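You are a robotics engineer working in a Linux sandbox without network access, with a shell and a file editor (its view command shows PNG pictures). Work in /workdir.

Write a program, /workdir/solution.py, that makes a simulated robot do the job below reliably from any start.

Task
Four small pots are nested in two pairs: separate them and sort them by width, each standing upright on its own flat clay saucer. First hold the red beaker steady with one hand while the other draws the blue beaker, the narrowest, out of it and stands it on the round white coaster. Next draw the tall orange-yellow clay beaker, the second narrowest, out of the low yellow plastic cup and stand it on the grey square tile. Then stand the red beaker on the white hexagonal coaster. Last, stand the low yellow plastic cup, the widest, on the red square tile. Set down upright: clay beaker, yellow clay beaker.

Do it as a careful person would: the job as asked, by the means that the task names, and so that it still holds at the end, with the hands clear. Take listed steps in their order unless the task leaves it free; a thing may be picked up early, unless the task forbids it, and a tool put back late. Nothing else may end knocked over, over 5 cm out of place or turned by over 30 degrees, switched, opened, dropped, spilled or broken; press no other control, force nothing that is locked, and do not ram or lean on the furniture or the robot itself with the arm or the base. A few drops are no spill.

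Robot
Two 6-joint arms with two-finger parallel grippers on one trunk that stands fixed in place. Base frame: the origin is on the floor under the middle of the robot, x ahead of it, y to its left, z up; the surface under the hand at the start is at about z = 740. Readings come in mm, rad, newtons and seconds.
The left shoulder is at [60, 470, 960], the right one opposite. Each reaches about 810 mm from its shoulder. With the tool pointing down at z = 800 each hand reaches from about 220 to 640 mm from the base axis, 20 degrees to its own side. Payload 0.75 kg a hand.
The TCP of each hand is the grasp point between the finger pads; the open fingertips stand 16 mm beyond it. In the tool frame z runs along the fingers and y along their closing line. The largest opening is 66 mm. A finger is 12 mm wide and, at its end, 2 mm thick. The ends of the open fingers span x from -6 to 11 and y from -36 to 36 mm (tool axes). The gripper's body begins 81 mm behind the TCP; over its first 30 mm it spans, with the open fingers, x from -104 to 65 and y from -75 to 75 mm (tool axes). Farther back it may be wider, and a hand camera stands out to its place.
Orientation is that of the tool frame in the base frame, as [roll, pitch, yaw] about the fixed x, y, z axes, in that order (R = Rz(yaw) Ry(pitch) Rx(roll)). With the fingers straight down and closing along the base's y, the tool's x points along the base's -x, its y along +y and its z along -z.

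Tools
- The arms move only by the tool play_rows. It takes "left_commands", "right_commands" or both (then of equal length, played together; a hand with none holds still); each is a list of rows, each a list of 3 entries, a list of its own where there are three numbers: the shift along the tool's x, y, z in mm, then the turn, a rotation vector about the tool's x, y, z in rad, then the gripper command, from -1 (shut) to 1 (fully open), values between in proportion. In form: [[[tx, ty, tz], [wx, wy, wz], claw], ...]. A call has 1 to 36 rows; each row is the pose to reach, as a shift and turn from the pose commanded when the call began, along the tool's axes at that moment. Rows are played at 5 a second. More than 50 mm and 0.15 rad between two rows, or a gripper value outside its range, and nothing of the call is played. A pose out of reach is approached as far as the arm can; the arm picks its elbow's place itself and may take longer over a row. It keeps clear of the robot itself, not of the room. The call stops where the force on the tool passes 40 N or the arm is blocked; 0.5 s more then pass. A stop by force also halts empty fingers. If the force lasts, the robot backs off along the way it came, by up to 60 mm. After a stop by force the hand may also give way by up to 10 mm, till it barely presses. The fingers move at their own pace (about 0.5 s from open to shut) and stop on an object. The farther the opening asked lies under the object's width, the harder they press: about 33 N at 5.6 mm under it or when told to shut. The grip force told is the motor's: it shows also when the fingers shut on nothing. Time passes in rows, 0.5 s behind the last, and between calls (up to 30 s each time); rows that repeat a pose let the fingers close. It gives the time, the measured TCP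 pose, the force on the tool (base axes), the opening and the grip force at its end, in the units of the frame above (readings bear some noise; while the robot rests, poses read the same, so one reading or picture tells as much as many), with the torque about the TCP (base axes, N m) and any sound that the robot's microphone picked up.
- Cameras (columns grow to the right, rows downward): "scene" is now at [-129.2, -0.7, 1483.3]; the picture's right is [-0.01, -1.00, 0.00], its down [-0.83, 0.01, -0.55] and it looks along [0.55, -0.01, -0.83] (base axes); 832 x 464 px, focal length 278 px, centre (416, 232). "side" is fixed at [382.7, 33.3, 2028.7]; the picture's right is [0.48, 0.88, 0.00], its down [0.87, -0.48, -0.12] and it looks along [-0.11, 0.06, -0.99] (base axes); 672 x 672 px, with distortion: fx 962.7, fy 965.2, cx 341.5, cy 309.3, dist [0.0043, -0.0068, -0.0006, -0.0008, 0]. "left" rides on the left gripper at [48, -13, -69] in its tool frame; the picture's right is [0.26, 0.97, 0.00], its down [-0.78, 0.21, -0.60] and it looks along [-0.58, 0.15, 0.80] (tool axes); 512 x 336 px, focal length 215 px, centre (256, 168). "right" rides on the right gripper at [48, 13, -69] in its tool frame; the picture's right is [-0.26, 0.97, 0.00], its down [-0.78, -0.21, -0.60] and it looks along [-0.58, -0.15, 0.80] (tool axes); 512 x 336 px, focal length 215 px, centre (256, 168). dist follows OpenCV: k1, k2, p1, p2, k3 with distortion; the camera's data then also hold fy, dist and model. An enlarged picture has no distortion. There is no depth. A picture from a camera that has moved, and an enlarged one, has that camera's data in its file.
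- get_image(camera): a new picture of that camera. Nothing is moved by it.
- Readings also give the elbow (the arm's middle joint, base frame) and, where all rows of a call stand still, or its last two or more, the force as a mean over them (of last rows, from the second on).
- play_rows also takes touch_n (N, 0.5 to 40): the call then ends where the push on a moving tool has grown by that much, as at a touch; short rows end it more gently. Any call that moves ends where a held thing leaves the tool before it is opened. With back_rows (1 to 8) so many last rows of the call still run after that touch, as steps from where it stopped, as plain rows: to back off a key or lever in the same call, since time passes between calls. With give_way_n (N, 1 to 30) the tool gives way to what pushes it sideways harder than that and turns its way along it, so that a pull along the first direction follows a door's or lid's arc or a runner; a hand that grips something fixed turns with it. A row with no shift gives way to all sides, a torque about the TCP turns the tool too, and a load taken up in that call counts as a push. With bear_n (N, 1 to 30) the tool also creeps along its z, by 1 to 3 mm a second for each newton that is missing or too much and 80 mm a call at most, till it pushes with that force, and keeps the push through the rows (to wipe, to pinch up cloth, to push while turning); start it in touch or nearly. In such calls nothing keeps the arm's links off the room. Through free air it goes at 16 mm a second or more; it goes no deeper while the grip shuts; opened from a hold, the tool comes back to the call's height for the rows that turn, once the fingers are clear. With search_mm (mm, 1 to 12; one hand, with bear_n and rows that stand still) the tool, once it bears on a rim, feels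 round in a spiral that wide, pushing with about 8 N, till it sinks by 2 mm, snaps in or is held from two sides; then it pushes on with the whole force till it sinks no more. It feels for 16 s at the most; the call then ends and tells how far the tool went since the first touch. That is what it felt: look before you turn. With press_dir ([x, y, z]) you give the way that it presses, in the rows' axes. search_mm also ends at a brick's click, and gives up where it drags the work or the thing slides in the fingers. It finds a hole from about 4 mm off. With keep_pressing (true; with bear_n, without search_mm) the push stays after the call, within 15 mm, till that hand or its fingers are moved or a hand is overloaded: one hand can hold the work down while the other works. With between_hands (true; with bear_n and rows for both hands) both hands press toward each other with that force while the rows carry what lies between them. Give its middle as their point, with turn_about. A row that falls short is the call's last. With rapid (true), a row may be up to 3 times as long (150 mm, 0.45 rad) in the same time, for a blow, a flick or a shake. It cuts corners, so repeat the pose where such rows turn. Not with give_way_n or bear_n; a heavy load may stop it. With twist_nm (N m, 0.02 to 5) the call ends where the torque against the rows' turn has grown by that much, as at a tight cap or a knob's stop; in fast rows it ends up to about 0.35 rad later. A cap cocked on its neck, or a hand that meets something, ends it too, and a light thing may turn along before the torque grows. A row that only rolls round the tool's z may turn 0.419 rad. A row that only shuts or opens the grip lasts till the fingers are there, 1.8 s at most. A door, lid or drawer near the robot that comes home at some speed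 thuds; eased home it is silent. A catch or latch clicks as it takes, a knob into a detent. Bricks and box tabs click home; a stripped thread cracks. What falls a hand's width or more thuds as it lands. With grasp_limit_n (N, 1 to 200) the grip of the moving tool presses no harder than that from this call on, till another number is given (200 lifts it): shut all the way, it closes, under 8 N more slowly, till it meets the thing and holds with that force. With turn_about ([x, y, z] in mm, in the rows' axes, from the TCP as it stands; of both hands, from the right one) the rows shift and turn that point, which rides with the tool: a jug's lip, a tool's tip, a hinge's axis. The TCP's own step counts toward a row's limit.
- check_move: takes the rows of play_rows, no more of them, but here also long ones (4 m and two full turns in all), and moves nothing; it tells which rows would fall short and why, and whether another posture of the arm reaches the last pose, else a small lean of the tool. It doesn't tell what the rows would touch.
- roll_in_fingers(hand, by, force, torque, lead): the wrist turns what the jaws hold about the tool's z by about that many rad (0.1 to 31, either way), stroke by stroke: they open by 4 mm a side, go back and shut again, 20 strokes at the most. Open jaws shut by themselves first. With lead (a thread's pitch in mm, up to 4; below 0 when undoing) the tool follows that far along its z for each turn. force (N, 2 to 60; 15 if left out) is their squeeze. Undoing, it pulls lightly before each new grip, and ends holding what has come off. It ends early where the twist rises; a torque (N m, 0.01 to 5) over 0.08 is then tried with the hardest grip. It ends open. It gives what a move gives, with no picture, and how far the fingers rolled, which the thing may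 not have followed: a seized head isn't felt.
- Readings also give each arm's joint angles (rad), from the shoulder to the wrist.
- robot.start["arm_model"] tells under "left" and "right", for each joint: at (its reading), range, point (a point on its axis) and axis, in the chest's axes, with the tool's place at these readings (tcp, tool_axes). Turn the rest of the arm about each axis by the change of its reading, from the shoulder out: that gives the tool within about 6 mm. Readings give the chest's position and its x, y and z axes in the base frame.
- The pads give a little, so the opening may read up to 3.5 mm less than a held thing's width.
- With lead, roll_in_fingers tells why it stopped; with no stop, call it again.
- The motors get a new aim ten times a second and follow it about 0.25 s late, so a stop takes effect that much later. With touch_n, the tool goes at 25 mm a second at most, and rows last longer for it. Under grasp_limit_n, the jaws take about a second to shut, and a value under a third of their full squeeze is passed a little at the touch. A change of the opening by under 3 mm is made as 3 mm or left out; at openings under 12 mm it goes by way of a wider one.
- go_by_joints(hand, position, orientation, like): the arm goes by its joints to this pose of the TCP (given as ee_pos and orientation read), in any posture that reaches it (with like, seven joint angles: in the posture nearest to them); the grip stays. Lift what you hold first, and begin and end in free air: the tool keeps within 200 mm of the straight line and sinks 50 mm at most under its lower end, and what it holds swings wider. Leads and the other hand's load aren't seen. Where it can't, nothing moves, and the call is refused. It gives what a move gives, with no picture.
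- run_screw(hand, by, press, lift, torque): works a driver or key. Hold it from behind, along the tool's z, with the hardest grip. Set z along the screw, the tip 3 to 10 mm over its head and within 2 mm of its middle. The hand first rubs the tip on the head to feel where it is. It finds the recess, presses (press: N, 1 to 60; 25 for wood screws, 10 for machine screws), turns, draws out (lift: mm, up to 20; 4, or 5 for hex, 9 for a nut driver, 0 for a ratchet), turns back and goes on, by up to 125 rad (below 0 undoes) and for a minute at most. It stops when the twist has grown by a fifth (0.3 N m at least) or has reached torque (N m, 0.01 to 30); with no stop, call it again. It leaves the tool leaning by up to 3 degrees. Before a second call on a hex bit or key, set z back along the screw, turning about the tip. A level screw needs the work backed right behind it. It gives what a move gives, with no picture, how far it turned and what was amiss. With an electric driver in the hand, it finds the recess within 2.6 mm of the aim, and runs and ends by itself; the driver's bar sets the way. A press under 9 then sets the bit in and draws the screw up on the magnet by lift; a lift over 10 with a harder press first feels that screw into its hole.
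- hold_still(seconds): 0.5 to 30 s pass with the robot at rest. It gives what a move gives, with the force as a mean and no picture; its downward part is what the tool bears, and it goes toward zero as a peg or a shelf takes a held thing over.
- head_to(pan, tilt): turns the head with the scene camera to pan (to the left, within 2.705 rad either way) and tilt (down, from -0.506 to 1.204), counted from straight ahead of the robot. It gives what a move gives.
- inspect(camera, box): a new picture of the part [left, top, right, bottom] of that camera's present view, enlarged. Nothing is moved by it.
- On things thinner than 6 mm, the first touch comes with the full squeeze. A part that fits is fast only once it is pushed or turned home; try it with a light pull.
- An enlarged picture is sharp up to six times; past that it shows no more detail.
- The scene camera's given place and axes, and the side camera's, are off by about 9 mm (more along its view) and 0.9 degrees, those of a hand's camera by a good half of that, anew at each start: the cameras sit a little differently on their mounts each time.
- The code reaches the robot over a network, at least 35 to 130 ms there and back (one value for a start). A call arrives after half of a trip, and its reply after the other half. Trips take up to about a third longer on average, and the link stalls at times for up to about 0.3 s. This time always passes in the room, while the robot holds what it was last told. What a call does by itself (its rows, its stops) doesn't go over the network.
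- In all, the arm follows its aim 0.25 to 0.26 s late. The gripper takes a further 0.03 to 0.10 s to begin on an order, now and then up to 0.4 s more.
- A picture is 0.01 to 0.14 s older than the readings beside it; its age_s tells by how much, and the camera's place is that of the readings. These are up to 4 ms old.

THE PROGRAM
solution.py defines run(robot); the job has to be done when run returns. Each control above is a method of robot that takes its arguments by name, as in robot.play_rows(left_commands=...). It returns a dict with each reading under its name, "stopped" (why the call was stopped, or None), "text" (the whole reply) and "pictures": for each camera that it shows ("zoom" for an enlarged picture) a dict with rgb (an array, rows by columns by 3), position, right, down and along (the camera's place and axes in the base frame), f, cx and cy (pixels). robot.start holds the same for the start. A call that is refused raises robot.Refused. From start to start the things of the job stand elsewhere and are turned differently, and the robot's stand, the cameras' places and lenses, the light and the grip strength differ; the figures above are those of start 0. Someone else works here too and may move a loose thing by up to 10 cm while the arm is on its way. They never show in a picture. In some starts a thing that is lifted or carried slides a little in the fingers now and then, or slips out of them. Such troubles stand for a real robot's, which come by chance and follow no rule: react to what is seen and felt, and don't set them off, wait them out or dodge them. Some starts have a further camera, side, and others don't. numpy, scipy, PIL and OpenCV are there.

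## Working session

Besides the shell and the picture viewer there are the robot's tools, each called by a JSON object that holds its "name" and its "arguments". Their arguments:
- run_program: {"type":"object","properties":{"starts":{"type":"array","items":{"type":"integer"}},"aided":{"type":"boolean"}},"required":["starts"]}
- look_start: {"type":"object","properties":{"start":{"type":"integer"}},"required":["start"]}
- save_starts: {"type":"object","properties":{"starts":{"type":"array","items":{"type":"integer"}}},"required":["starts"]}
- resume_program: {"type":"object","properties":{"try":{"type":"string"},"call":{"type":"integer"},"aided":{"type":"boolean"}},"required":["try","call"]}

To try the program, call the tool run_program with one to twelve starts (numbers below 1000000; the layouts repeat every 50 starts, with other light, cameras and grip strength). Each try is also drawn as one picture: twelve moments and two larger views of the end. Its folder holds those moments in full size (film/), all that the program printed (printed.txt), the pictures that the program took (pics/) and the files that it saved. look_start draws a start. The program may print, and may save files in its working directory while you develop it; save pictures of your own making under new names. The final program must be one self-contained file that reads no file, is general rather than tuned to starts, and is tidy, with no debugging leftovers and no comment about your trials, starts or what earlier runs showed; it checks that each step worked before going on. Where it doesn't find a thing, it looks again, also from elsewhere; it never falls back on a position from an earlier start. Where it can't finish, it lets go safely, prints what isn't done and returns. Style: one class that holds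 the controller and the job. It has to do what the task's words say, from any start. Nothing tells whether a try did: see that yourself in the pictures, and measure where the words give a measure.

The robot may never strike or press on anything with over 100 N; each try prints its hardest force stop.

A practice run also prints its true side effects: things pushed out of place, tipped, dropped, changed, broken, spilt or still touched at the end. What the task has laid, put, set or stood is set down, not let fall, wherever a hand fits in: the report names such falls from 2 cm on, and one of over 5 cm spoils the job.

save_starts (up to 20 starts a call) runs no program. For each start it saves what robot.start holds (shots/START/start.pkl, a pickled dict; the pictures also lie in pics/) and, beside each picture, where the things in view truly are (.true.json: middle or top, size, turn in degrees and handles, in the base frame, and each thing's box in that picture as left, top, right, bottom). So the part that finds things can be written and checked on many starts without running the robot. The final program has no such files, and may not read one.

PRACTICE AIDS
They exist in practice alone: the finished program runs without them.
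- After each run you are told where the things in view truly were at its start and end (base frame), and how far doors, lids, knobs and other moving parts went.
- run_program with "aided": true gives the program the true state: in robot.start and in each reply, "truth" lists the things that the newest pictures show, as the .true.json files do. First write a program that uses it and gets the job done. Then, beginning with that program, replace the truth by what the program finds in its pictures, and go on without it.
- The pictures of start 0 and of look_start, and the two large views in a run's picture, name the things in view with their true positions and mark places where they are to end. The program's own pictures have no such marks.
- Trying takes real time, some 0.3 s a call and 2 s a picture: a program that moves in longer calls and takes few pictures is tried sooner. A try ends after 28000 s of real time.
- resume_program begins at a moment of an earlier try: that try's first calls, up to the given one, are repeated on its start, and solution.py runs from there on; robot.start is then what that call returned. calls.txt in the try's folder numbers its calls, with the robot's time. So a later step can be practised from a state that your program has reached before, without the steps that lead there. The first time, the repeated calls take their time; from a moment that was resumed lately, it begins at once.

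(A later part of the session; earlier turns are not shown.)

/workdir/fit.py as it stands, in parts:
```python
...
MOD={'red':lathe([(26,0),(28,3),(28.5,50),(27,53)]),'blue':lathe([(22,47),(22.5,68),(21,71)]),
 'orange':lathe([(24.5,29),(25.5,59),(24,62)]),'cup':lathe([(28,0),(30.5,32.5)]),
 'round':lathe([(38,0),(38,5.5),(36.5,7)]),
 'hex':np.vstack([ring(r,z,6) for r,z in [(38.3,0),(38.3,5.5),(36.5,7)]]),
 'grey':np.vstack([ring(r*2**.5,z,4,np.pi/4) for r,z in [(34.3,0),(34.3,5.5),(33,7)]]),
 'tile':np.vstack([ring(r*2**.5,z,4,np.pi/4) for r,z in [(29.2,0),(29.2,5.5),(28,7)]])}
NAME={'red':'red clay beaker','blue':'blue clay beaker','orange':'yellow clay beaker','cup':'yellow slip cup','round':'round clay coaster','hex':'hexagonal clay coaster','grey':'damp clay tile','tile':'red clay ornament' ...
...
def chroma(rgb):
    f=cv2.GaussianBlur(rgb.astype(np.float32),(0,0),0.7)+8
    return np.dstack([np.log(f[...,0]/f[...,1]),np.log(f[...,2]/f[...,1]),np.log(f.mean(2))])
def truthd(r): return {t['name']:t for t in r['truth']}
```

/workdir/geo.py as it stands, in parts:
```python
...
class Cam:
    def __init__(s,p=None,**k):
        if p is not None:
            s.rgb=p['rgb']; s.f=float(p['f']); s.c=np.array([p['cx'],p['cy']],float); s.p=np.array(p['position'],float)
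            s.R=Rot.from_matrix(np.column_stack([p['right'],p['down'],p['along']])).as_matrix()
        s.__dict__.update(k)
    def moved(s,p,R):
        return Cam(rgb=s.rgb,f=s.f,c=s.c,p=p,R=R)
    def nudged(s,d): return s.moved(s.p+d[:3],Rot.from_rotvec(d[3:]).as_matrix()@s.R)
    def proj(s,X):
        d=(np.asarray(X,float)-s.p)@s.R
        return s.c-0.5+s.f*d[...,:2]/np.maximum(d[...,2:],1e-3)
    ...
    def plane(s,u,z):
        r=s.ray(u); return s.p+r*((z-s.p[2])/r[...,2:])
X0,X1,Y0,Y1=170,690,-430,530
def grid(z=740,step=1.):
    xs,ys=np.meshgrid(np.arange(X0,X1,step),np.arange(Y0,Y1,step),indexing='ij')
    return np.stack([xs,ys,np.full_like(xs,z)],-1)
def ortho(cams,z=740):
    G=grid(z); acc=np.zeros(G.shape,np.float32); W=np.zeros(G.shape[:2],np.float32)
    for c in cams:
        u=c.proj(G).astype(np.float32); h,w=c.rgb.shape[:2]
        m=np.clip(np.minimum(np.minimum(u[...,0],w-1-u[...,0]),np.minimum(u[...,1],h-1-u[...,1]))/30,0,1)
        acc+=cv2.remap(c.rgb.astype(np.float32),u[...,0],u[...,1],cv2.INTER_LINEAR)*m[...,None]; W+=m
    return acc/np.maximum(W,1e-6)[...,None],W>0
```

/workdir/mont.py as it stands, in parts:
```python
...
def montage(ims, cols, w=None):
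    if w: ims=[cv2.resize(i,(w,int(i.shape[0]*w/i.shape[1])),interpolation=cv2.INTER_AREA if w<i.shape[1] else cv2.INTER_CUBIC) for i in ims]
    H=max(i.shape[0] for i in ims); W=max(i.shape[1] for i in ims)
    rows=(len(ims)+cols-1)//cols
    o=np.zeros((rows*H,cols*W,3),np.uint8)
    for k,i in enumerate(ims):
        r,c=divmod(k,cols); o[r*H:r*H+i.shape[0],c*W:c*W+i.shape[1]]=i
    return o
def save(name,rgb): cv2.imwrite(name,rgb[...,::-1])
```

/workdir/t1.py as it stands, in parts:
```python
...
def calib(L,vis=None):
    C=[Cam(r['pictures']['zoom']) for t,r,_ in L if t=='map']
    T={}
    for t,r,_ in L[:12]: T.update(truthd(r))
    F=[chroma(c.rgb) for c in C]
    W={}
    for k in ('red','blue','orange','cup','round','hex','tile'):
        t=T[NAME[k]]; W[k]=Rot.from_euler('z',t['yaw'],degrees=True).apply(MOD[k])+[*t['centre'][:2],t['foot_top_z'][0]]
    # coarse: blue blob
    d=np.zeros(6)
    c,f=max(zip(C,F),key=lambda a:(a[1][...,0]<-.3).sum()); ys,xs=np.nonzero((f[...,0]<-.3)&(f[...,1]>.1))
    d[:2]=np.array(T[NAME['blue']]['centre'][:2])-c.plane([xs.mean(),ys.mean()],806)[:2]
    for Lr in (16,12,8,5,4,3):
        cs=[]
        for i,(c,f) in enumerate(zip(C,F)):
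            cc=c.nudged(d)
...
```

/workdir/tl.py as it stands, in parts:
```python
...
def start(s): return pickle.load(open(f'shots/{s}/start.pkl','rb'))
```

View /workdir/v/m1.png

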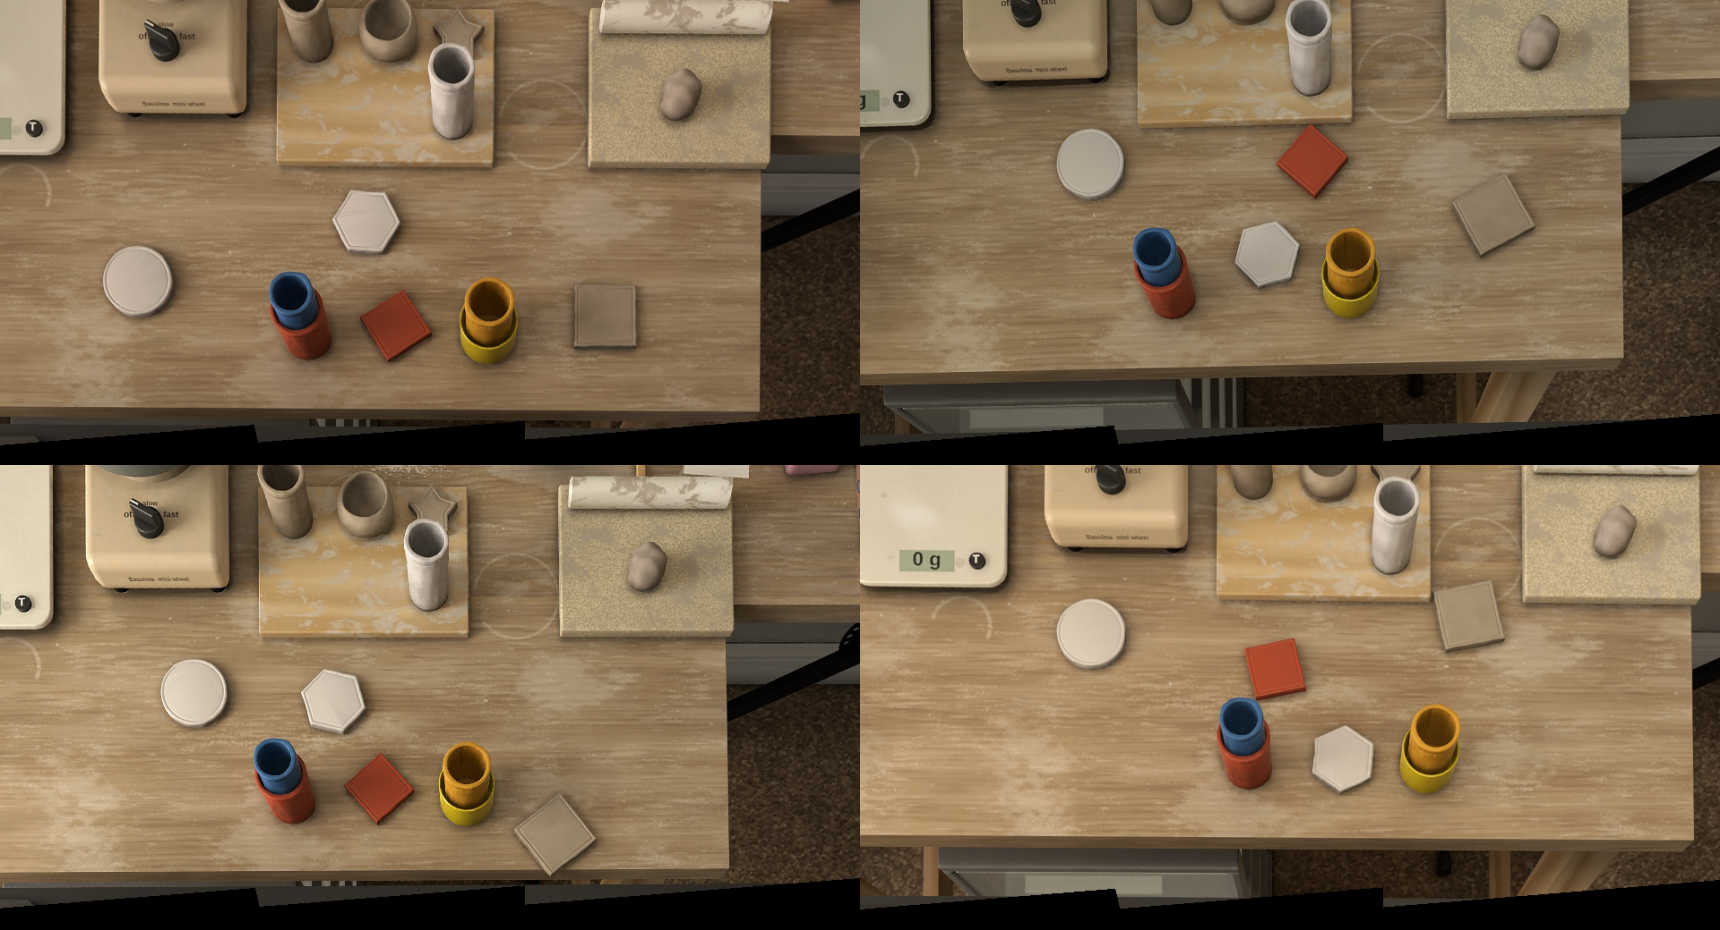

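```bash
cd /workdir; sed -i 's/def __init__(s,p=None,\*\*k):/def __init__(s,pic=None,**k):\n        p=pic/' geo.py; python3 t1.py
```

```text
[10.6  2.6  0.9] [-0.13  0.13  0.47] {'red': np.float64(-1.5), 'blue': np.float64(-0.5), 'orange': np.float64(-0.0), 'cup': np.float64(0.7), 'round': np.float64(0.0), 'hex': np.float64(-0.5), 'tile': np.float64(-1.0)}
[7.6 3.4 9.2] [ 0.81  0.3  -0.77] {'red': np.float64(-1.5), 'blue': np.float64(-0.5), 'orange': np.float64(0.0), 'cup': np.float64(1.0), 'round': np.float64(-0.0), 'hex': np.float64(-0.5), 'tile': np.float64(-1.0)}
[-15.   -4.7  21.9] [-0.75 -0.49 -0.57] {'red': np.float64(-1.5), 'blue': np.float64(-0.5), 'orange': np.float64(-0.0), 'cup': np.float64(0.9), 'round': np.float64(-0.5), 'hex': np.float64(-0.4), 'tile': np.float64(-1.0)}
[ 4.4  4.4 -1.5] [-0.85 -0.84  0.02] {'red': np.float64(-1.5), 'blue': np.float64(-0.5), 'orange': np.float64(-0.5), 'cup': np.float64(-0.0), 'round': np.float64(-0.0), 'hex': np.float64(0.0), 'tile': np.float64(-1.0)}
```

View /workdir/v/m1.png

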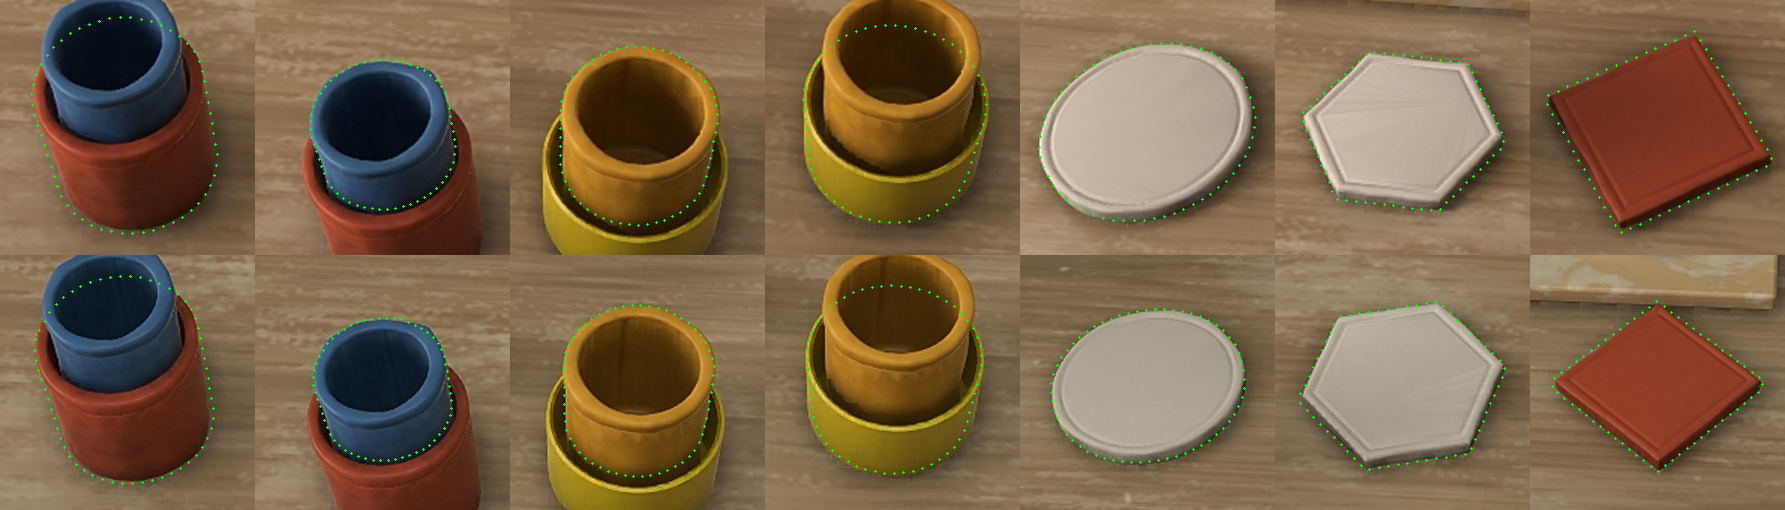

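```bash
cd /workdir; cat > reg.py <<'E'
from fit import *
def woodmask(F,ref,tol=1.):
    d=cv2.GaussianBlur(F,(0,0),1.2)-ref
    return (np.abs(d[...,0])<.11*tol)&(np.abs(d[...,1])<.2*tol)&(d[...,2]>-.75)&(d[...,2]<.6)
def band(L,m,s0=1.0,s1=5):
    m=m.astype(np.float32); G=lambda a,s: cv2.GaussianBlur(a,(0,0),s)
    b=G(L*m,s0)/(G(m,s0)+1e-4)-G(L*m,s1)/(G(m,s1)+1e-4)
    return (b*m/np.sqrt(G(b*b*m,12)/(G(m,12)+1e-4)+2e-5)).astype(np.float32)
class Map:
    def __init__(s,cams,things):
        s.rgb,ok=ortho(cams); F=chroma(s.rgb); s.ref=np.median(F[100:300,200:750].reshape(-1,3),0)
        m=ok&woodmask(F,s.ref); s.things=things
        m=m.astype(np.uint8)
        for P in things:
            q=cams[0].plane(cams[0].proj(P),740)[:,:2]-[X0,Y0]
            cv2.fillConvexPoly(m,cv2.convexHull(q[:,::-1].round().astype(np.int32)),0)
        s.m=cv2.erode(cv2.morphologyEx(m,cv2.MORPH_CLOSE,np.ones((3,3))),np.ones((9,9)))>0
        s.b=band(F[...,2],s.m); s.G=grid()
    def warp(s,cam,F,m):
        d=(s.G-cam.p)@cam.R; u=cam.proj(s.G).astype(np.float32)
        dist2=(d*d).sum(2); foot=d[...,2]*np.sqrt(dist2)/cam.f/(cam.p[2]-740)
        ok=(d[...,2]>10)&(foot<3.5)&(cv2.remap(m,u[...,0],u[...,1],cv2.INTER_NEAREST)>0)
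        return band(cv2.remap(F,u[...,0],u[...,1],cv2.INTER_LINEAR),ok),ok
    def register(s,cam,dbg=False):
        F=chroma(cam.rgb); m=woodmask(F,s.ref,1.3); ref=np.median(F[m],0); m=woodmask(F,ref).astype(np.uint8)
        m=cv2.erode(cv2.morphologyEx(m,cv2.MORPH_CLOSE,np.ones((3,3))),np.ones((7,7)),borderValue=0)
        L=np.ascontiguousarray(np.log(cam.rgb.astype(np.float32).mean(2)+8))
        d=np.zeros(6); rng=np.random.default_rng(0)
        for it,(R,h) in enumerate(((40,20),(10,16),(4,14),(3,14))):
            c=cam.nudged(d); b,ok=s.warp(c,L,m)
            A=[];B=[];S=[]
            for i in range(h,b.shape[0]-h,h):
                for j in range(h,b.shape[1]-h,h):
                    if not ok[i,j] or ok[i-h:i+h,j-h:j+h].mean()<.7: continue
                    i0,j0=max(i-h-R,0),max(j-h-R,0)
                    t=b[i-h:i+h,j-h:j+h]
                    cc=cv2.matchTemplate(s.b[i0:i+h+R,j0:j+h+R],t,cv2.TM_CCORR)/(t*t).sum()
                    a,e=np.unravel_index(cc.argmax(),cc.shape)
                    if cc[a,e]<.3 or not(0<a<cc.shape[0]-1 and 0<e<cc.shape[1]-1): continue
                    sub=lambda l,m_,r: .5*(l-r)/(l-2*m_+r-1e-9)
                    A.append([i+X0,j+Y0,740]); B.append([i0+a+h+X0+sub(*cc[a-1:a+2,e]),j0+e+h+Y0+sub(*cc[a,e-1:e+2]),740]); S.append(cc[a,e])
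            if len(A)<8: return None,0,0
            A,B=np.array(A,float),np.array(B); u=c.proj(A)
            if it==0:
                H,inl=cv2.estimateAffine2D(A[:,:2].copy(),B[:,:2].copy(),method=cv2.RANSAC,ransacReprojThreshold=4,maxIters=3000); inl=inl[:,0]>0
                u,B=u[inl],B[inl]
            rng_=np.linalg.norm(B-c.p,axis=1)[:,None]/200+.3
            def res(d): return np.r_[((cam.nudged(d).plane(u,740)-B)[:,:2]/[.5,1]/rng_).ravel(),d[:3]/15,d[3:]/.08]
            o=least_squares(res,d,loss='cauchy',f_scale=[3,2,1,1][it],x_scale=[1,1,1,.005,.005,.005]); d=o.x
            r=np.linalg.norm(o.fun[:-6].reshape(-1,2),axis=1)
            if dbg: print(it,len(A),len(u),(r<1.5).sum(),np.median(S).round(2),d[:3].round(1),np.degrees(d[3:]).round(2))
        cov=np.linalg.inv(o.jac.T@o.jac)
        return d,(r<1.5).sum(),(len(r),np.sqrt(np.diag(cov)))
def things_from_truth(T):
    return [Rot.from_euler('z',T[n]['yaw'],degrees=True).apply(MOD[k])+[*T[n]['centre'][:2],T[n]['foot_top_z'][0]] for k,n in NAME.items()]
E
cat > t2.py <<'E'
import pickle,time; from mont import *; from reg import *
np.set_printoptions(suppress=True,linewidth=200)
D=pickle.load(open('scenecal.pkl','rb')); OUT=[]
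for s in (0,1,5,7):
    L=pickle.load(open(f'runs/004_start{s}/log.pkl','rb'))
    T={}
    for t,r,_ in L[:12]: T.update(truthd(r))
    M=Map([Cam(r['pictures']['zoom']).nudged(D[s]) for t,r,_ in L if t=='map'],things_from_truth(T))
    if s==0: save('v/m1.png',np.dstack([np.clip(M.b*50+128,0,255).astype(np.uint8)]*3)[::-1,::-1])
    for t,r,st in L:
        if t not in('left','right'): continue
        c=Cam(r['pictures'][t]); d,n,info=M.register(c)
        if d is None: print(s,t,'fail'); continue
        p=np.array(st[t+'_ee_pos']); R=Rot.from_rotvec(d[3:]); pt=c.p+d[:3]+R.apply(p-c.p)
        OUT.append((s,t,st,c.p,c.R,d,n,info))
        if s in(0,): print(s,t,p.round(),n,info[0],'tcp',(pt-p).round(1),'rot',np.degrees(d[3:]).round(1),info[1][:3].max().round(1))
pickle.dump(OUT,open('regs.pkl','wb'))
E
time python3 t2.py
```

```text
0 left [324. 307. 923.] 372 380 tcp [-4.   1.5  1.9] rot [-0.8  0.5  0.3] 0.4
0 left [333. 149. 918.] 449 468 tcp [-2.9  0.7  2.8] rot [-0.8  1.   0.4] 0.4
0 left [333. 148. 876.] 310 346 tcp [-2.4 -0.5  2.1] rot [-0.7  1.3  0.4] 0.3
0 left [327. 154. 901.] 406 430 tcp [-2.5  0.2  2.2] rot [-0.7  1.   0.4] 0.3
0 left [334.  19. 919.] 444 469 tcp [-3.8  1.7  4.2] rot [-1.1  1.   0.3] 0.4
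0 left [325. 145. 910.] 427 452 tcp [-2.4  0.3  2.7] rot [-0.8  1.1  0.4] 0.3
0 left [451. 152. 909.] 350 389 tcp [-5.8  2.   1.4] rot [-0.8  0.2  0.3] 0.4
0 left [450. 297. 888.] 238 252 tcp [-4.   1.8  1.3] rot [-0.7  0.6  0.3] 0.6
0 left [304. 300. 906.] 347 352 tcp [-3.9  0.9  2. ] rot [-0.8  0.5  0.3] 0.4
0 left [328. 156. 905.] 356 364 tcp [-1.9  3.1  2.2] rot [-0.7  0.8  0.3] 0.3
0 left [329. 148. 900.] 265 270 tcp [2.4 3.3 2.2] rot [-0.5  1.   0.4] 0.4
0 left [329. 149. 890.] 147 151 tcp [1.7 3.2 0.3] rot [-0.4  0.7 -0. ] 0.6
0 left [329. 150. 901.] 108 111 tcp [ 1.9  2.7 -1.5] rot [-0.6  0.6 -0.3] 0.8
0 left [333. 149. 913.] 56 56 tcp [ 2.1  1.4 -2.2] rot [-0.5  0.4 -0.3] 2.1
0 left [328.   7. 897.] 127 131 tcp [ 1.3  1.8 -0.2] rot [-0.8  0.8 -0.3] 1.0
0 left [332. 145. 893.] 179 210 tcp [1.6 3.5 3.6] rot [-0.8  2.3  0.2] 0.8
0 left [329. 152. 908.] 338 353 tcp [-5.1 -0.2  0.4] rot [-1.   0.6  0.2] 0.4
0 left [329. 148. 899.] 420 422 tcp [-2.5  1.4  3.3] rot [-0.6  0.6  0.4] 0.3
0 left [331. 150. 911.] 432 450 tcp [-2.6  0.6  2.8] rot [-0.8  1.   0.4] 0.3
0 left [331. 150. 900.] 303 313 tcp [-4.1 -3.3  2.3] rot [-0.7  0.4  0.4] 0.4
0 left [328. 149. 901.] 303 303 tcp [-3.2 -2.5  4. ] rot [-0.7  0.1  0.3] 0.5
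0 left [331. 151. 926.] 476 486 tcp [-3.2  0.8  2.8] rot [-0.8  1.   0.3] 0.4
0 right [ 328. -203.  922.] 297 306 tcp [ 1.9 -7.3  9.1] rot [-1.6 -0.4  0.8] 0.7
0 right [333. -50. 920.] 406 430 tcp [-1.6 -7.2  6.8] rot [-1.2 -1.7  0.5] 0.5
0 right [332. -44. 875.] 333 339 tcp [-2.1 -6.9  6.6] rot [-1.2 -1.7  0.7] 0.4
0 right [327. -55. 893.] 355 362 tcp [-1.8 -6.9  6.8] rot [-1.3 -1.7  0.6] 0.5
0 right [332.  52. 922.] 467 483 tcp [-2.8 -7.2  5.4] rot [-1.3 -1.5 -0.7] 0.4
0 right [330. -48. 905.] 375 389 tcp [-1.7 -6.7  6.8] rot [-1.2 -1.8  0.5] 0.5
0 right [448. -54. 918.] 340 369 tcp [-3.  -7.   5.9] rot [-1.6 -1.5 -0.1] 0.5
0 right [ 450. -197.  884.] 186 221 tcp [-1.9 -6.9  7.1] rot [-1.6 -1.   0.9] 0.6
0 right [ 301. -201.  901.] 256 284 tcp [ 2.5 -7.3  9.5] rot [-1.3 -0.1  1. ] 0.7
0 right [329. -55. 911.] 419 428 tcp [ 6.3 -8.9  7.4] rot [-1.  -0.8  0.7] 0.4
0 right [331. -48. 900.] 324 325 tcp [ 8.6 -4.2  6.6] rot [-1.3 -1.3  0.5] 0.3
0 right [329. -49. 886.] 188 190 tcp [ 6.9 -5.7  3.2] rot [-1.3 -0.7  1.2] 0.4
0 right [330. -50. 901.] 120 122 tcp [ 3.2 -4.9 -0.4] rot [-1.3 -0.3  1.8] 0.8
0 right [330. -50. 907.] 61 62 tcp [ 2.5 -5.5  7.3] rot [-2.   2.   1.5] 1.8
0 right [331.  96. 904.] 96 98 tcp [ 0.3 -4.8 -3.4] rot [-0.9 -0.5  2. ] 1.3
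0 right [330. -44. 888.] 153 207 tcp [ 5.1 -6.9  7.5] rot [-0.9  0.8  1.4] 0.7
0 right [329. -54. 914.] 309 334 tcp [-2.4  0.1  5.9] rot [-1.3 -1.5  0.4] 0.6
0 right [330. -48. 900.] 391 402 tcp [ 0.8 -7.7  5.1] rot [-1.8 -1.6  0.4] 0.4
0 right [331. -50. 904.] 370 383 tcp [-1.8 -6.8  6.7] rot [-1.3 -1.7  0.5] 0.5
0 right [330. -51. 901.] 317 332 tcp [-4.2 -1.2  6.3] rot [-1.7 -1.5  0.5] 0.4
0 right [329. -49. 900.] 334 336 tcp [-7.9 -2.7  3.8] rot [-1.9 -1.1  1.2] 0.5
0 right [330. -52. 934.] 432 455 tcp [-1.7 -7.3  6.4] rot [-1.2 -1.6  0.5] 0.5
real	1m50.498s
user	1m49.805s
sys	0m2.177s
```

```bash
cd /workdir; cat > kin.py <<'E'
from geo import *
class Arm:
    def __init__(s,model,chest=(0,0,960)):
        k=[0,1,3,4,5,6]; s.k=k
        s.at=np.array(model['at'])[k]; s.pt=np.array(model['point'])[k]+chest; s.ax=np.array(model['axis'])[k]; s.ax/=np.linalg.norm(s.ax,axis=1)[:,None]
        s.rng=np.array(model['range'])[k]; s.tcp=np.array(model['tcp'])+chest; s.R=Rot.from_matrix(np.array(model['tool_axes']).T).as_matrix()
    def fk(s,q,full=False):
        R=np.eye(3);t=np.zeros(3);P=[];A=[]
        Rs=Rot.from_rotvec(s.ax*(q-s.at)[:,None]).as_matrix()
        for i in range(6):
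            P.append(R@s.pt[i]+t);A.append(R@s.ax[i])
            t=t+R@(s.pt[i]-Rs[i]@s.pt[i]); R=R@Rs[i]
        p=R@s.tcp+t
        if full: return p,R@s.R,np.array(P),np.array(A)
        return p,R@s.R
    def jac(s,q):
        p,R,P,A=s.fk(q,True); return np.vstack([np.cross(A,p-P).T,A.T])
    def ik(s,p,R,q):
        q=q.copy()
        for i in range(60):
            pp,RR=s.fk(q); e=np.r_[p-pp,Rot.from_matrix(R@RR.T).as_rotvec()*200]
            if np.abs(e).max()<.05: break
            J=s.jac(q); J[3:]*=200; dq=np.linalg.solve(J.T@J+np.eye(6)*25,J.T@e)
            q=np.clip(q+dq*min(1,.3/np.abs(dq).max()),s.rng[:,0],s.rng[:,1])
        return q,np.abs(e).max()
E
cat > t3.py <<'E'
import pickle; from kin import *; from tl import *
np.set_printoptions(suppress=True,linewidth=200)
OUT=pickle.load(open('regs.pkl','rb'))
for s in (0,1,5,7):
  for h in('left','right'):
    A=Arm(start(s)['arm_model'][h]); O=[o for o in OUT if o[0]==s and o[1]==h and o[6]>90]
    rows=[];ys=[];fke=[];G=[]
    for _,_,st,cp,cR,d,n,info in O:
        q=np.array(st[h+'_joint angles'])[A.k]; p,R,P,ax=A.fk(q,True); pr=np.array(st[h+'_ee_pos']); fke.append(p-pr)
        y=np.r_[cp+d[:3]+Rot.from_rotvec(d[3:]).apply(pr-cp)-pr,d[3:]*200]
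        J=A.jac(q); J[3:]*=200
        M=np.zeros((6,6)); M[:3,:3]=R; M[3:,3:]=R*200
        # gravity torque proxies
        ms=[(1,(P[1]+P[2])/2,.8),(2,(P[2]+P[3])/2,.32),(3,(P[3]+P[4])/2,.41),(4,(P[4]+P[5])/2,.11),(5,p+R@[-30,0,-100],.65)]
        tau=np.array([sum(ax[j]@np.cross(c-P[j],[0,0,-9.8*m]) for i,c,m in ms if i>=j) for j in range(6)])/1000
        rows.append(np.hstack([J,M,J*tau,np.eye(6)*[1,1,1,200,200,200]])); ys.append(y); G.append(tau)
    X=np.vstack(rows); y=np.concatenate(ys)
    print(s,h,len(O),'fk err',np.abs(fke).max(0).round(1),'raw rms',np.sqrt((np.array(ys)**2).mean(0)).round(1), 'max deg',np.degrees(np.linalg.norm(np.array(ys)[:,3:],axis=1).max()/200).round(1))
    for sig in ([.03]*6+[4]*3+[.008]*3+[1e-9]*6+[3]*3+[.005]*3,[.03]*6+[4]*3+[.008]*3+[.02]*6+[3]*3+[.005]*3):
        sig=np.array(sig); w=np.linalg.solve(X.T@X+np.diag(1/sig**2),X.T@y)
        print('   res',np.sqrt(((y-X@w).reshape(-1,6)**2).mean(0)).round(1),'q',np.degrees(w[:6]).round(1),'cam',w[6:9].round(1),np.degrees(w[9:12]).round(1),'g',np.degrees(w[13:18]).round(2))
    if s==5 and h=='right':
        for o,r,g in zip(O,(y-X@w).reshape(-1,6),G):
            q=np.array(o[2][h+'_joint angles'])[A.k]; J=A.jac(q); J[3:]*=200
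            print('       ',q.round(2),r.round(1),np.degrees(np.linalg.solve(J,r)).round(1),g[1:].round(2))
E
python3 t3.py
```

```text
0 left 21 fk err [0.6 0.4 0.7] raw rms [3.2 2.1 2.5 2.6 3.2 1.1] max deg 2.5
   res [1.  0.4 0.9 0.5 1.3 0.2] q [-0.2 -0.1 -0.6  0.   0.3  0.2] cam [ 3.8  1.7 -1.8] [ 0.4  0.2 -0. ] g [ 0. -0.  0. -0. -0.]
   res [1.  0.5 0.9 0.4 1.3 0.2] q [-0.2 -0.2  0.   0.1  0.3  0.2] cam [ 3.6  1.7 -1.2] [ 0.4  0.1 -0. ] g [ 0.02 -0.18  0.62  0.18 -0.01]
0 right 21 fk err [0.7 0.9 0.8] raw rms [4.  6.3 6.3 4.8 4.5 3.3] max deg 2.5
   res [1.2 0.8 0.9 0.7 1.7 0.4] q [ 0.8  0.9 -0.8 -2.3  0.4  0.6] cam [ 4.1 -6.6 -5.6] [-0.3 -0.2  0. ] g [-0. -0.  0.  0. -0.]
   res [1.2 0.8 0.9 0.7 1.6 0.4] q [ 0.8  1.2 -0.4 -2.3  0.4  0.6] cam [ 3.9 -6.5 -4.9] [-0.3 -0.3  0. ] g [-0.02 -0.11  0.67  0.38  0.01]
1 left 21 fk err [0.6 0.8 0.7] raw rms [2.8 3.5 3.9 4.2 1.8 2.2] max deg 1.8
   res [0.7 0.3 0.5 0.5 0.9 0.3] q [-0.4 -0.2  0.2  0.8 -0.8 -0.4] cam [ 2.3 -2.1  1.8] [ 0.  -0.1  0. ] g [ 0. -0.  0. -0. -0.]
   res [0.7 0.3 0.6 0.4 0.9 0.3] q [-0.4 -0.2  0.2  0.8 -0.8 -0.4] cam [ 2.1 -2.1  2. ] [ 0.  -0.2  0. ] g [ 0.    0.04  0.37 -0.09 -0.02]
1 right 20 fk err [0.7 0.6 0.6] raw rms [ 7.3  9.2  2.   3.5  9.7 11.7] max deg 5.2
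   res [0.6 0.6 0.6 0.5 0.6 0.3] q [-0.2  0.1 -0.3  0.7  1.9  3.1] cam [-5.3 -4.7  1. ] [0.1 0.4 0.2] g [ 0. -0.  0. -0.  0.]
   res [0.6 0.6 0.6 0.5 0.6 0.3] q [-0.2  0.  -0.2  0.7  2.   3.1] cam [-5.2 -4.7  1. ] [0.1 0.4 0.2] g [ 0.01 -0.03  0.04 -0.02  0.  ]
5 left 21 fk err [0.7 0.5 0.8] raw rms [ 7.3  3.2  8.2 13.5  7.5 13. ] max deg 6.2
   res [1.  0.7 0.9 0.6 1.3 0.4] q [ 1.2  0.4  0.1 -4.7  0.5 -0.3] cam [-0.9 -2.7  2.6] [-0.1  0.1  0. ] g [ 0. -0.  0. -0. -0.]
   res [1.  0.7 0.8 0.5 1.3 0.4] q [ 1.2  0.1  0.6 -4.7  0.5 -0.3] cam [-1.1 -2.8  3.3] [-0.1 -0.   0. ] g [ 0.03 -0.13  0.72  0.22 -0.01]
5 right 20 fk err [0.6 0.4 0.8] raw rms [4.1 2.3 6.3 5.5 2.5 4.5] max deg 2.6
   res [0.9 0.9 0.6 0.8 1.1 0.4] q [ 0.4  0.9 -1.  -1.2  1.7  1.6] cam [-0.8  1.9  5.3] [-0.3 -0.5  0.1] g [-0. -0.  0. -0. -0.]
   res [1.  0.9 0.6 0.7 1.  0.3] q [ 0.4  1.5 -1.1 -1.2  1.7  1.6] cam [-1.   2.   5.7] [-0.3 -0.5  0.1] g [-0.05 -0.    0.4  -0.16  0.  ]
        [ 0.79  0.16  1.85 -0.01  1.14  0.78] [ 1.1 -1.3  0.9 -0.   2.  -0.4] [-0.5  0.2 -0.4  0.4  0.7 -0.5] [ 5.3   3.35  0.13  0.13 -0.  ]
        [ 1.    0.55  1.25 -0.01  1.35  1.  ] [-0.6 -1.9  0.   0.5 -0.7  0.2] [-0.  -0.6  1.  -0.1 -0.6 -0. ] [ 7.4   3.57  0.16  0.1  -0.  ]
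        [1.   0.6  1.31 0.   1.23 1.  ] [-0.1 -0.7  1.1 -0.  -1.1  0.2] [ 0.1 -0.3  0.3 -0.3 -0.2  0.1] [7.51 3.46 0.15 0.11 0.  ]
        [1.   0.58 1.27 0.   1.34 1.  ] [-0.5 -0.1 -1.2  0.2 -0.8  0.1] [ 0.1 -0.1  0.5 -0.2 -0.5  0.1] [ 7.46  3.48  0.15  0.07 -0.01]
        [1.09 1.06 0.28 0.   1.77 1.09] [ 0.6  0.6 -0.8 -0.9  0.5  0.2] [-0.   3.6 -7.   0.   3.7 -0.1] [8.96 3.57 0.16 0.11 0.01]
        [1.01 0.59 1.23 0.   1.35 1.01] [-0.1  0.9  0.1  0.5 -1.  -0. ] [ 0.1 -0.1  0.1 -0.2 -0.3  0.2] [ 7.52  3.53  0.16  0.08 -0.  ]
        [0.82 0.86 0.69 0.   1.57 0.82] [-0.8  0.3  0.4  0.1 -0.5  0.3] [ 0.1 -0.3  0.5 -0.1 -0.3  0. ] [8.63 3.7  0.14 0.15 0.  ]
        [0.6  0.52 1.41 0.01 1.24 0.6 ] [-1.1  0.7  0.5  0.5 -1.2  0.3] [ 0.2 -0.4  0.6 -0.1 -0.5  0.1] [ 7.19  3.46  0.1   0.14 -0.  ]
        [ 0.84  0.14  1.94 -0.01  1.06  0.84] [ 2.8  0.   0.8  0.2  2.9 -0.5] [-0.7  0.5 -0.9  0.8  0.9 -0.9] [ 5.09  3.24  0.13  0.13 -0.  ]
        [ 1.    0.52  1.32 -0.01  1.28  0.23] [ 0.5 -1.5  0.4  0.6  0.9 -0.3] [-0.3 -0.2  0.3  0.3 -0.1 -0.3] [ 7.35  3.62  0.05  0.2  -0.  ]
        [ 1.    0.58  1.26  0.    1.31 -0.57] [-0.1  0.3 -0.1  0.6 -0.2 -0.5] [ 0.  -0.1  0.2  0.  -0.2  0.2] [ 7.53  3.58 -0.1   0.16  0.  ]
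        [ 0.92  0.43  1.59  0.26  0.88 -0.8 ] [-0.2  0.1 -0.3 -0.6  0.2 -0.1] [ 0.1  0.1 -0.1 -0.2  0.2  0.2] [ 6.83  3.5  -0.22  0.27  0.  ]
        [ 0.82  0.32  1.86  0.89  0.61 -1.42] [-0.4 -0.2 -0.1 -0.5 -0.7 -0.4] [ 0.1 -0.1  0.1 -0.3 -0.3  0.3] [ 6.16  3.34 -0.33  0.09  0.  ]
        [ 1.02  0.33  1.81 -0.15  0.5   0.26] [-0.7  0.2 -0.2  1.1  0.2 -0.1] [ 0.  -0.1  0.3  0.2 -0.5 -0. ] [6.34 3.49 0.06 0.49 0.  ]
        [ 1.19  0.42  1.59 -0.59  1.    1.48] [ 2.1  2.4 -1.2 -2.   0.8 -0.7] [-0.1  1.  -1.4  0.4  0.9 -0.6] [6.67 3.43 0.43 0.05 0.  ]
        [0.88 0.78 0.96 0.33 1.68 0.87] [-0.2  0.3  0.2 -0.  -0.9 -0. ] [ 0.1 -0.1  0.1 -0.2 -0.2  0.1] [ 8.13  3.43 -0.09 -0.07 -0.  ]
        [0.99 0.58 1.23 0.02 1.36 0.99] [-0.6  0.3 -0.1  0.5  0.3 -0. ] [ 0.  -0.1  0.1  0.1 -0.1 -0. ] [ 7.52  3.53  0.14  0.08 -0.  ]
        [ 1.    0.56  1.29 -0.    1.29  1.78] [-0.2 -0.  -0.2 -0.2  0.2  0.4] [ 0.   0.  -0.   0.   0.1 -0.1] [ 7.26  3.38  0.18 -0.04  0.  ]
        [0.82 0.43 1.61 0.58 0.94 1.73] [-0.8 -0.2  0.1 -0.5 -0.3  0.6] [ 0.1 -0.1  0.1 -0.2  0.   0.1] [ 6.56  3.26 -0.14  0.03 -0.  ]
        [1.   0.52 1.25 0.01 1.35 1.01] [-0.5 -0.4 -0.1  0.5 -0.3 -0.4] [ 0.  -0.3  0.4  0.  -0.4  0.1] [7.3  3.6  0.15 0.12 0.01]
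7 left 20 fk err [0.6 0.5 0.5] raw rms [ 8.1 10.   1.8  2.8 10.6  4.9] max deg 3.7
   res [0.6 0.6 0.5 0.5 0.5 0.3] q [-0.9 -0.3  0.1  2.1  2.4 -0.2] cam [-5.8  3.2  0.6] [-0.3 -0.2  0. ] g [-0. -0.  0. -0. -0.]
   res [0.6 0.6 0.5 0.5 0.5 0.3] q [-0.9  0.1 -0.4  2.1  2.4 -0.3] cam [-6.   3.2  0.7] [-0.3 -0.3  0. ] g [-0.04  0.16  0.27 -0.25 -0.02]
7 right 20 fk err [0.8 0.5 0.8] raw rms [ 4.8  8.4  7.8  1.6 10.7 11.3] max deg 5.3
   res [0.9 0.8 0.7 0.5 1.1 0.4] q [ 0.9  0.4 -0.1 -2.3 -2.3 -1.9] cam [-7.2 -3.8  3.6] [ 0.  -0.1 -0.1] g [ 0.  0.  0. -0. -0.]
   res [0.9 0.7 0.7 0.5 1.  0.4] q [ 0.8  0.1 -0.2 -2.3 -2.2 -2. ] cam [-7.2 -3.7  3.8] [ 0.  -0.2 -0.1] g [ 0.02  0.07  0.4  -0.55 -0.03]
```

```bash
cd /workdir; cat > t4.py <<'E'
import pickle; from mont import *; from geo import *; from tl import *
V=[]
for h in('left','right'):
  for s in (0,1,3):
    S=start(s); c=Cam(S['pictures'][h]); R=Rot.from_euler('xyz',S[h+'_orientation']); p=np.array(S[h+'_ee_pos'])
    im=cv2.resize(c.rgb[70:210,140:390],None,fx=2.4,fy=2.4,interpolation=cv2.INTER_CUBIC); im=(255*(im/255)**.7).astype(np.uint8)
    for X in [(x,y,z) for x in(-6,6) for y in(-33,33) for z in(16,0)]:
        u=(c.proj(p+R.apply(X))-[140,70]+.5)*2.4-.5; cv2.circle(im,tuple(u.round().astype(int)),2,(0,255,0) if X[0]<0 else (255,0,0),-1)
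    V.append(im)
    print(h,R.inv().apply(c.p-p).round(2),(R.inv().as_matrix()@c.R).T.round(4).tolist())
save('v/m1.png',montage(V,3))
E
python3 t4.py
```

```text
left [ 47.71 -12.98 -70.55] [[0.2575, 0.9663, 0.0008], [-0.7748, 0.207, -0.5973], [-0.5774, 0.1532, 0.802]]
left [ 47.13 -12.45 -70.42] [[0.2553, 0.9669, 0.002], [-0.7753, 0.2059, -0.5971], [-0.5777, 0.1508, 0.8022]]
left [ 47.27 -12.87 -70.78] [[0.2559, 0.9667, -0.0008], [-0.7762, 0.205, -0.5962], [-0.5762, 0.1532, 0.8028]]
right [ 47.87  13.23 -68.72] [[-0.2538, 0.9673, 0.0001], [-0.776, -0.2036, -0.597], [-0.5774, -0.1516, 0.8023]]
right [ 48.6   12.75 -68.9 ] [[-0.2567, 0.9665, 0.0013], [-0.7738, -0.2047, -0.5994], [-0.579, -0.1549, 0.8005]]
right [ 48.04  12.94 -68.97] [[-0.2563, 0.9666, -0.0007], [-0.7764, -0.2062, -0.5956], [-0.5758, -0.1521, 0.8033]]
```

View /workdir/v/m1.png

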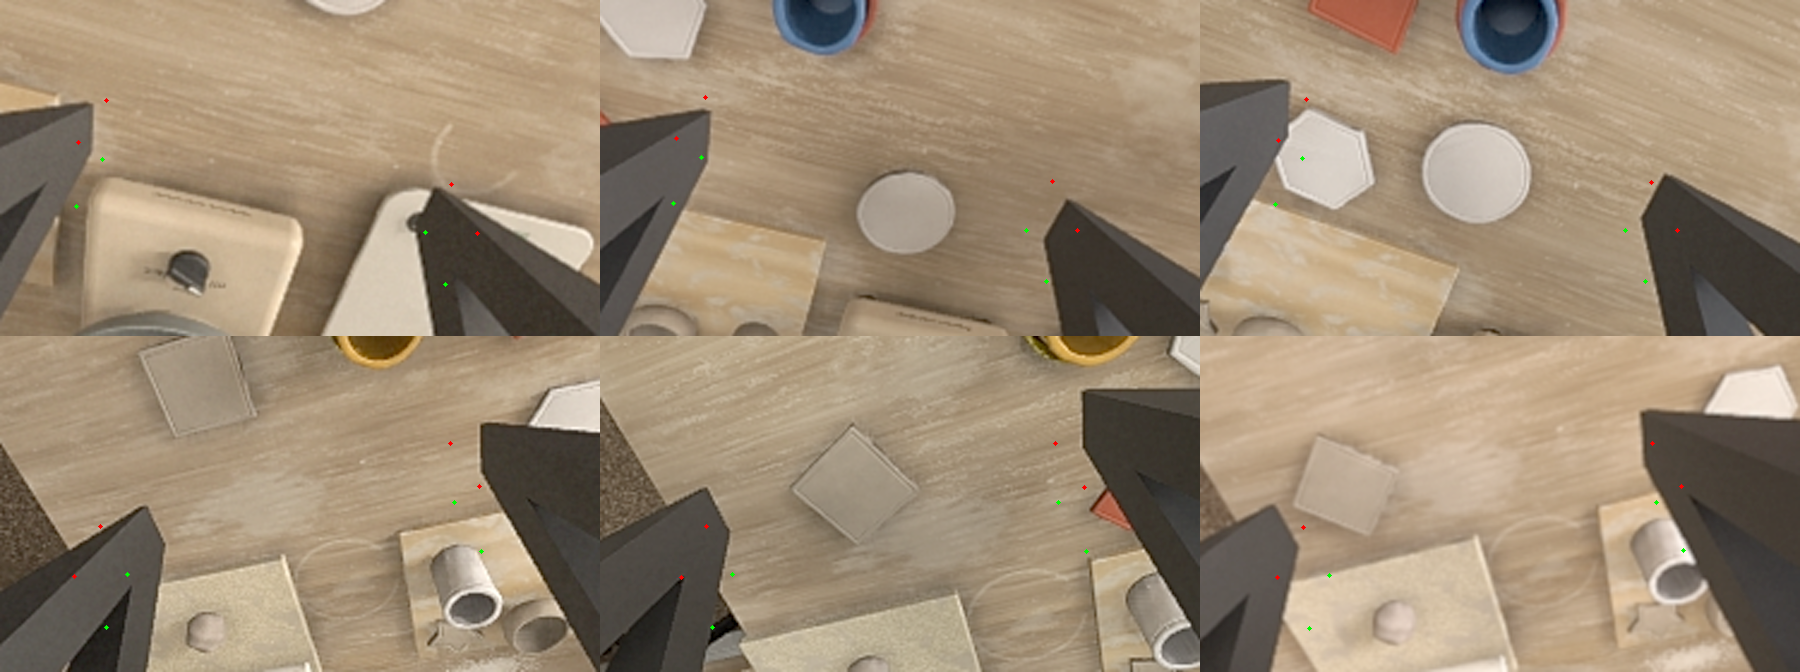

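```bash
cd /workdir; cat > t5.py <<'E'
import pickle; from mont import *; from fit import *; from tl import *
np.set_printoptions(suppress=True,linewidth=200)
def toolcam(pic,st,h):
    c=Cam(pic); R=Rot.from_euler('xyz',st[h+'_orientation']); p=np.array(st[h+'_ee_pos'])
    return c.moved(R.inv().apply(c.p-p),R.inv().as_matrix()@c.R)
data=[]
for h in('left','right'):
    cs=[toolcam(start(s)['pictures'][h],start(s),h) for s in range(40)]
    P=np.mean([c.p for c in cs],0); R=Rot.from_matrix([c.R for c in cs]).mean().as_matrix()
    print(h,P,np.std([c.p for c in cs],0),R.T.round(4).tolist(),[start(s)[h+'_width'] for s in range(6)])
    for s in range(40): data.append((h,s,cs[s].moved(P,R),33.))
    for s in (0,1,5,7):
        for t,r,st in pickle.load(open(f'runs/004_start{s}/log.pkl','rb')):
            if t==h+'_f' and st[h+'_width']>5: data.append((h,s,Cam(r['pictures'][h]).moved(P,R),st[h+'_width']/2))
print([d[3] for d in data[40:46]])
def poly(m,sg,w):
    # m: xA,xB,xin,xout,yout,dy,z
    return np.array([[m[3],sg*(w+m[4]),m[6]-20],[m[0],sg*(w+m[5]),m[6]],[m[1],sg*(w+m[5]),m[6]],[m[2],sg*(w+m[5]),m[6]-30]])
def samples(m,sg,w):
    p=poly(m,sg,w); X=[];D=[]
    for k,n in enumerate((14,6,16)):
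        for t in np.linspace(.12,.9,n) if k!=1 else np.linspace(.25,.75,n): X.append(p[k]*(1-t)+p[k+1]*t); D.append(p[k+1]-p[k])
    return np.array(X),np.array(D)/100
def nrm(c,X,D,sg):
    u=c.proj(X); t=c.proj(X+D)-u; t/=np.linalg.norm(t,axis=1)[:,None]; return u,t[:,::-1]*[1,-1]*-sg
def dark(c):
    F=chroma(c.rgb); ref=np.median(F[10:90,150:360].reshape(-1,3),0); return F[...,2]-ref[2]
m=np.array([7,-2,-8,12,10,0,16.]); ms={-1:m.copy(),1:m.copy()}
DK=[np.clip(dark(d[2]),-1,-.1).astype(np.float32) for d in data]
par={(d[0],d[1]):np.zeros(6) for d in data}
def samp(I,q): q=q.astype(np.float32); return cv2.remap(I,q[...,0],q[...,1],cv2.INTER_LINEAR,borderMode=cv2.BORDER_REPLICATE)
g=np.stack(np.meshgrid(*[np.arange(-12,12.1,1.5)]*3),-1).reshape(-1,3)
for d,I in zip(data,DK):
    if d[3]<32.9: continue
    sc=0
    for sg in(-1,1):
        X,D=samples(m,sg,d[3]); u,N=nrm(d[2],X,D,sg); U=d[2].proj(X[None]-g[:,None])
        sc=sc+(samp(I,U+4*N)-samp(I,U-4*N)).sum(1)
    par[d[0],d[1]][:3]=g[sc.argmax()]
keys=list(par)
from scipy.sparse import lil_matrix
for L in (7,5,4,3,3,3):
    obs=[]
    for d,I in zip(data,DK):
        c=d[2].nudged(par[d[0],d[1]]); lin=cv2.GaussianBlur(c.rgb.astype(np.float32).mean(2),(0,0),.6)
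        for sg in(-1,1):
            X,D=samples(ms[sg*(1 if d[0]=='left' else -1)],sg,d[3]); u,N=nrm(c,X,D,sg); s=np.arange(-L,L+.01,.25)
            pr=ndi.gaussian_filter1d(samp(lin,u[:,None]+N[:,None]*s[:,None]),3,axis=1,order=1)
            obs.append((d,sg,u+N*s[pr.argmax(1)][:,None],N,pr.max(1)>1.5))
    def res(x):
        mm={-1:x[:7],1:x[:7].copy()}; mm[1][3:5]=x[7:9]; r=[]
        for d,sg,u,N,ok in obs:
            k=keys.index((d[0],d[1])); X,D=samples(mm[sg*(1 if d[0]=='left' else -1)],sg,d[3])
            r.append(((d[2].nudged(x[9+6*k:15+6*k]).proj(X)-u)*N).sum(1)*ok/.5)
        return np.concatenate(r+[(x[9:].reshape(-1,6)/[3.5,3.5,3.5,.005,.005,.005]).ravel(),[(x[3]-12)/5,(x[7]-12)/5]])
    x=np.r_[ms[-1],ms[1][3:5],np.concatenate([par[k] for k in keys])]
    S=lil_matrix((36*len(obs)+len(x)-9+2,len(x)),dtype=int); S[:,:9]=1
    for i,(d,*_) in enumerate(obs): k=keys.index((d[0],d[1])); S[36*i:36*i+36,9+6*k:15+6*k]=1
    for i in range(len(x)-9): S[36*len(obs)+i,9+i]=1
    o=least_squares(res,x,jac_sparsity=S,loss='soft_l1',f_scale=2,x_scale='jac',max_nfev=12); x=o.x
    ms={-1:x[:7],1:x[:7].copy()}; ms[1][3:5]=x[7:9]
    for k,key in enumerate(keys): par[key]=x[9+6*k:15+6*k]
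    print(L,x[:9].round(2),np.median(np.abs(o.fun[:36*len(obs)])*.5).round(3))
for h in('left','right'):
    A=np.array([par[h,s] for s in range(40)]); print(h,A.mean(0).round(3),A.std(0).round(3),np.abs(A).max(0).round(3))
    for s in (0,1,5,7): print(s,par[h,s][:3].round(1),np.degrees(par[h,s][3:]).round(2))
V=[]
for d in data[0:2]+data[41:42]+data[55:58]:
    c=d[2].nudged(par[d[0],d[1]]); im=cv2.resize(c.rgb[70:210,140:390],None,fx=2.4,fy=2.4,interpolation=cv2.INTER_CUBIC)
    for sg in(-1,1):
        for u in c.proj(samples(ms[sg*(1 if d[0]=='left' else -1)],sg,d[3])[0]): cv2.circle(im,tuple(((u-[140,70]+.5)*2.4-.5).round().astype(int)),1,(0,255,0),-1)
    V.append(im)
save('v/m1.png',montage(V,3,500))
E
time python3 t5.py
```

```text
left [ 47.89619735 -12.67257773 -70.46921949] [0.82543698 0.45184179 0.53656309] [[0.2562, 0.9666, -0.0001], [-0.7757, 0.2055, -0.5967], [-0.5767, 0.1529, 0.8025]] [66.0, 66.0, 66.1, 66.0, 66.1, 65.9]
right [ 47.71214171  12.64746994 -68.76576802] [0.54377807 0.44885211 0.30211491] [[-0.2559, 0.9667, 0.0], [-0.7757, -0.2053, -0.5967], [-0.5768, -0.1528, 0.8025]] [66.0, 66.0, 66.1, 66.0, 66.1, 65.9]
[25.0, 16.5, 8.5, 24.95, 16.45, 8.05]
7 [ 7.08 -3.54 -8.48 11.02  8.32  0.98 18.54 11.78  7.4 ] 0.16
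5 [ 7.3  -3.33 -8.27 11.5   8.42  0.96 18.44 12.28  7.23] 0.158
4 [ 7.29 -3.34 -8.29 11.48  8.49  0.97 18.46 12.29  7.19] 0.21
3 [ 7.31 -3.33 -8.26 11.49  8.51  0.97 18.46 12.29  7.23] 0.215
3 [ 7.31 -3.32 -8.27 11.5   8.48  0.97 18.46 12.29  7.23] 0.221
3 [ 7.32 -3.33 -8.25 11.49  8.52  0.97 18.46 12.28  7.27] 0.223
left [-0.405  2.125  0.378  0.017  0.     0.001] [3.779 2.675 5.043 0.009 0.005 0.006] [10.978  6.844 11.755  0.037  0.018  0.015]
0 [ 2.4  4.5 -3.1] [1.43 1.06 0.25]
1 [1.2 0.3 2.9] [ 1.77  0.49 -0.03]
5 [-1.7  0.5  3.6] [1.57 0.46 0.87]
7 [-6.3  4.5  0.8] [0.77 0.2  0.12]
right [ 0.463 -1.725 -0.311 -0.022 -0.    -0.002] [4.243 2.937 5.657 0.011 0.005 0.009] [11.863  7.831 13.191  0.051  0.013  0.023]
0 [ 2.9 -7.8 -8.8] [-0.83  0.64 -0.08]
1 [-6.3 -5.3 -0.4] [-0.81  0.55  0.3 ]
5 [-1.3 -1.2  4. ] [-1.75  0.17 -0.6 ]
7 [-7.3 -4.9  5.7] [-0.81  0.18 -0.04]
real	0m42.013s
user	0m41.294s
sys	0m0.933s
```

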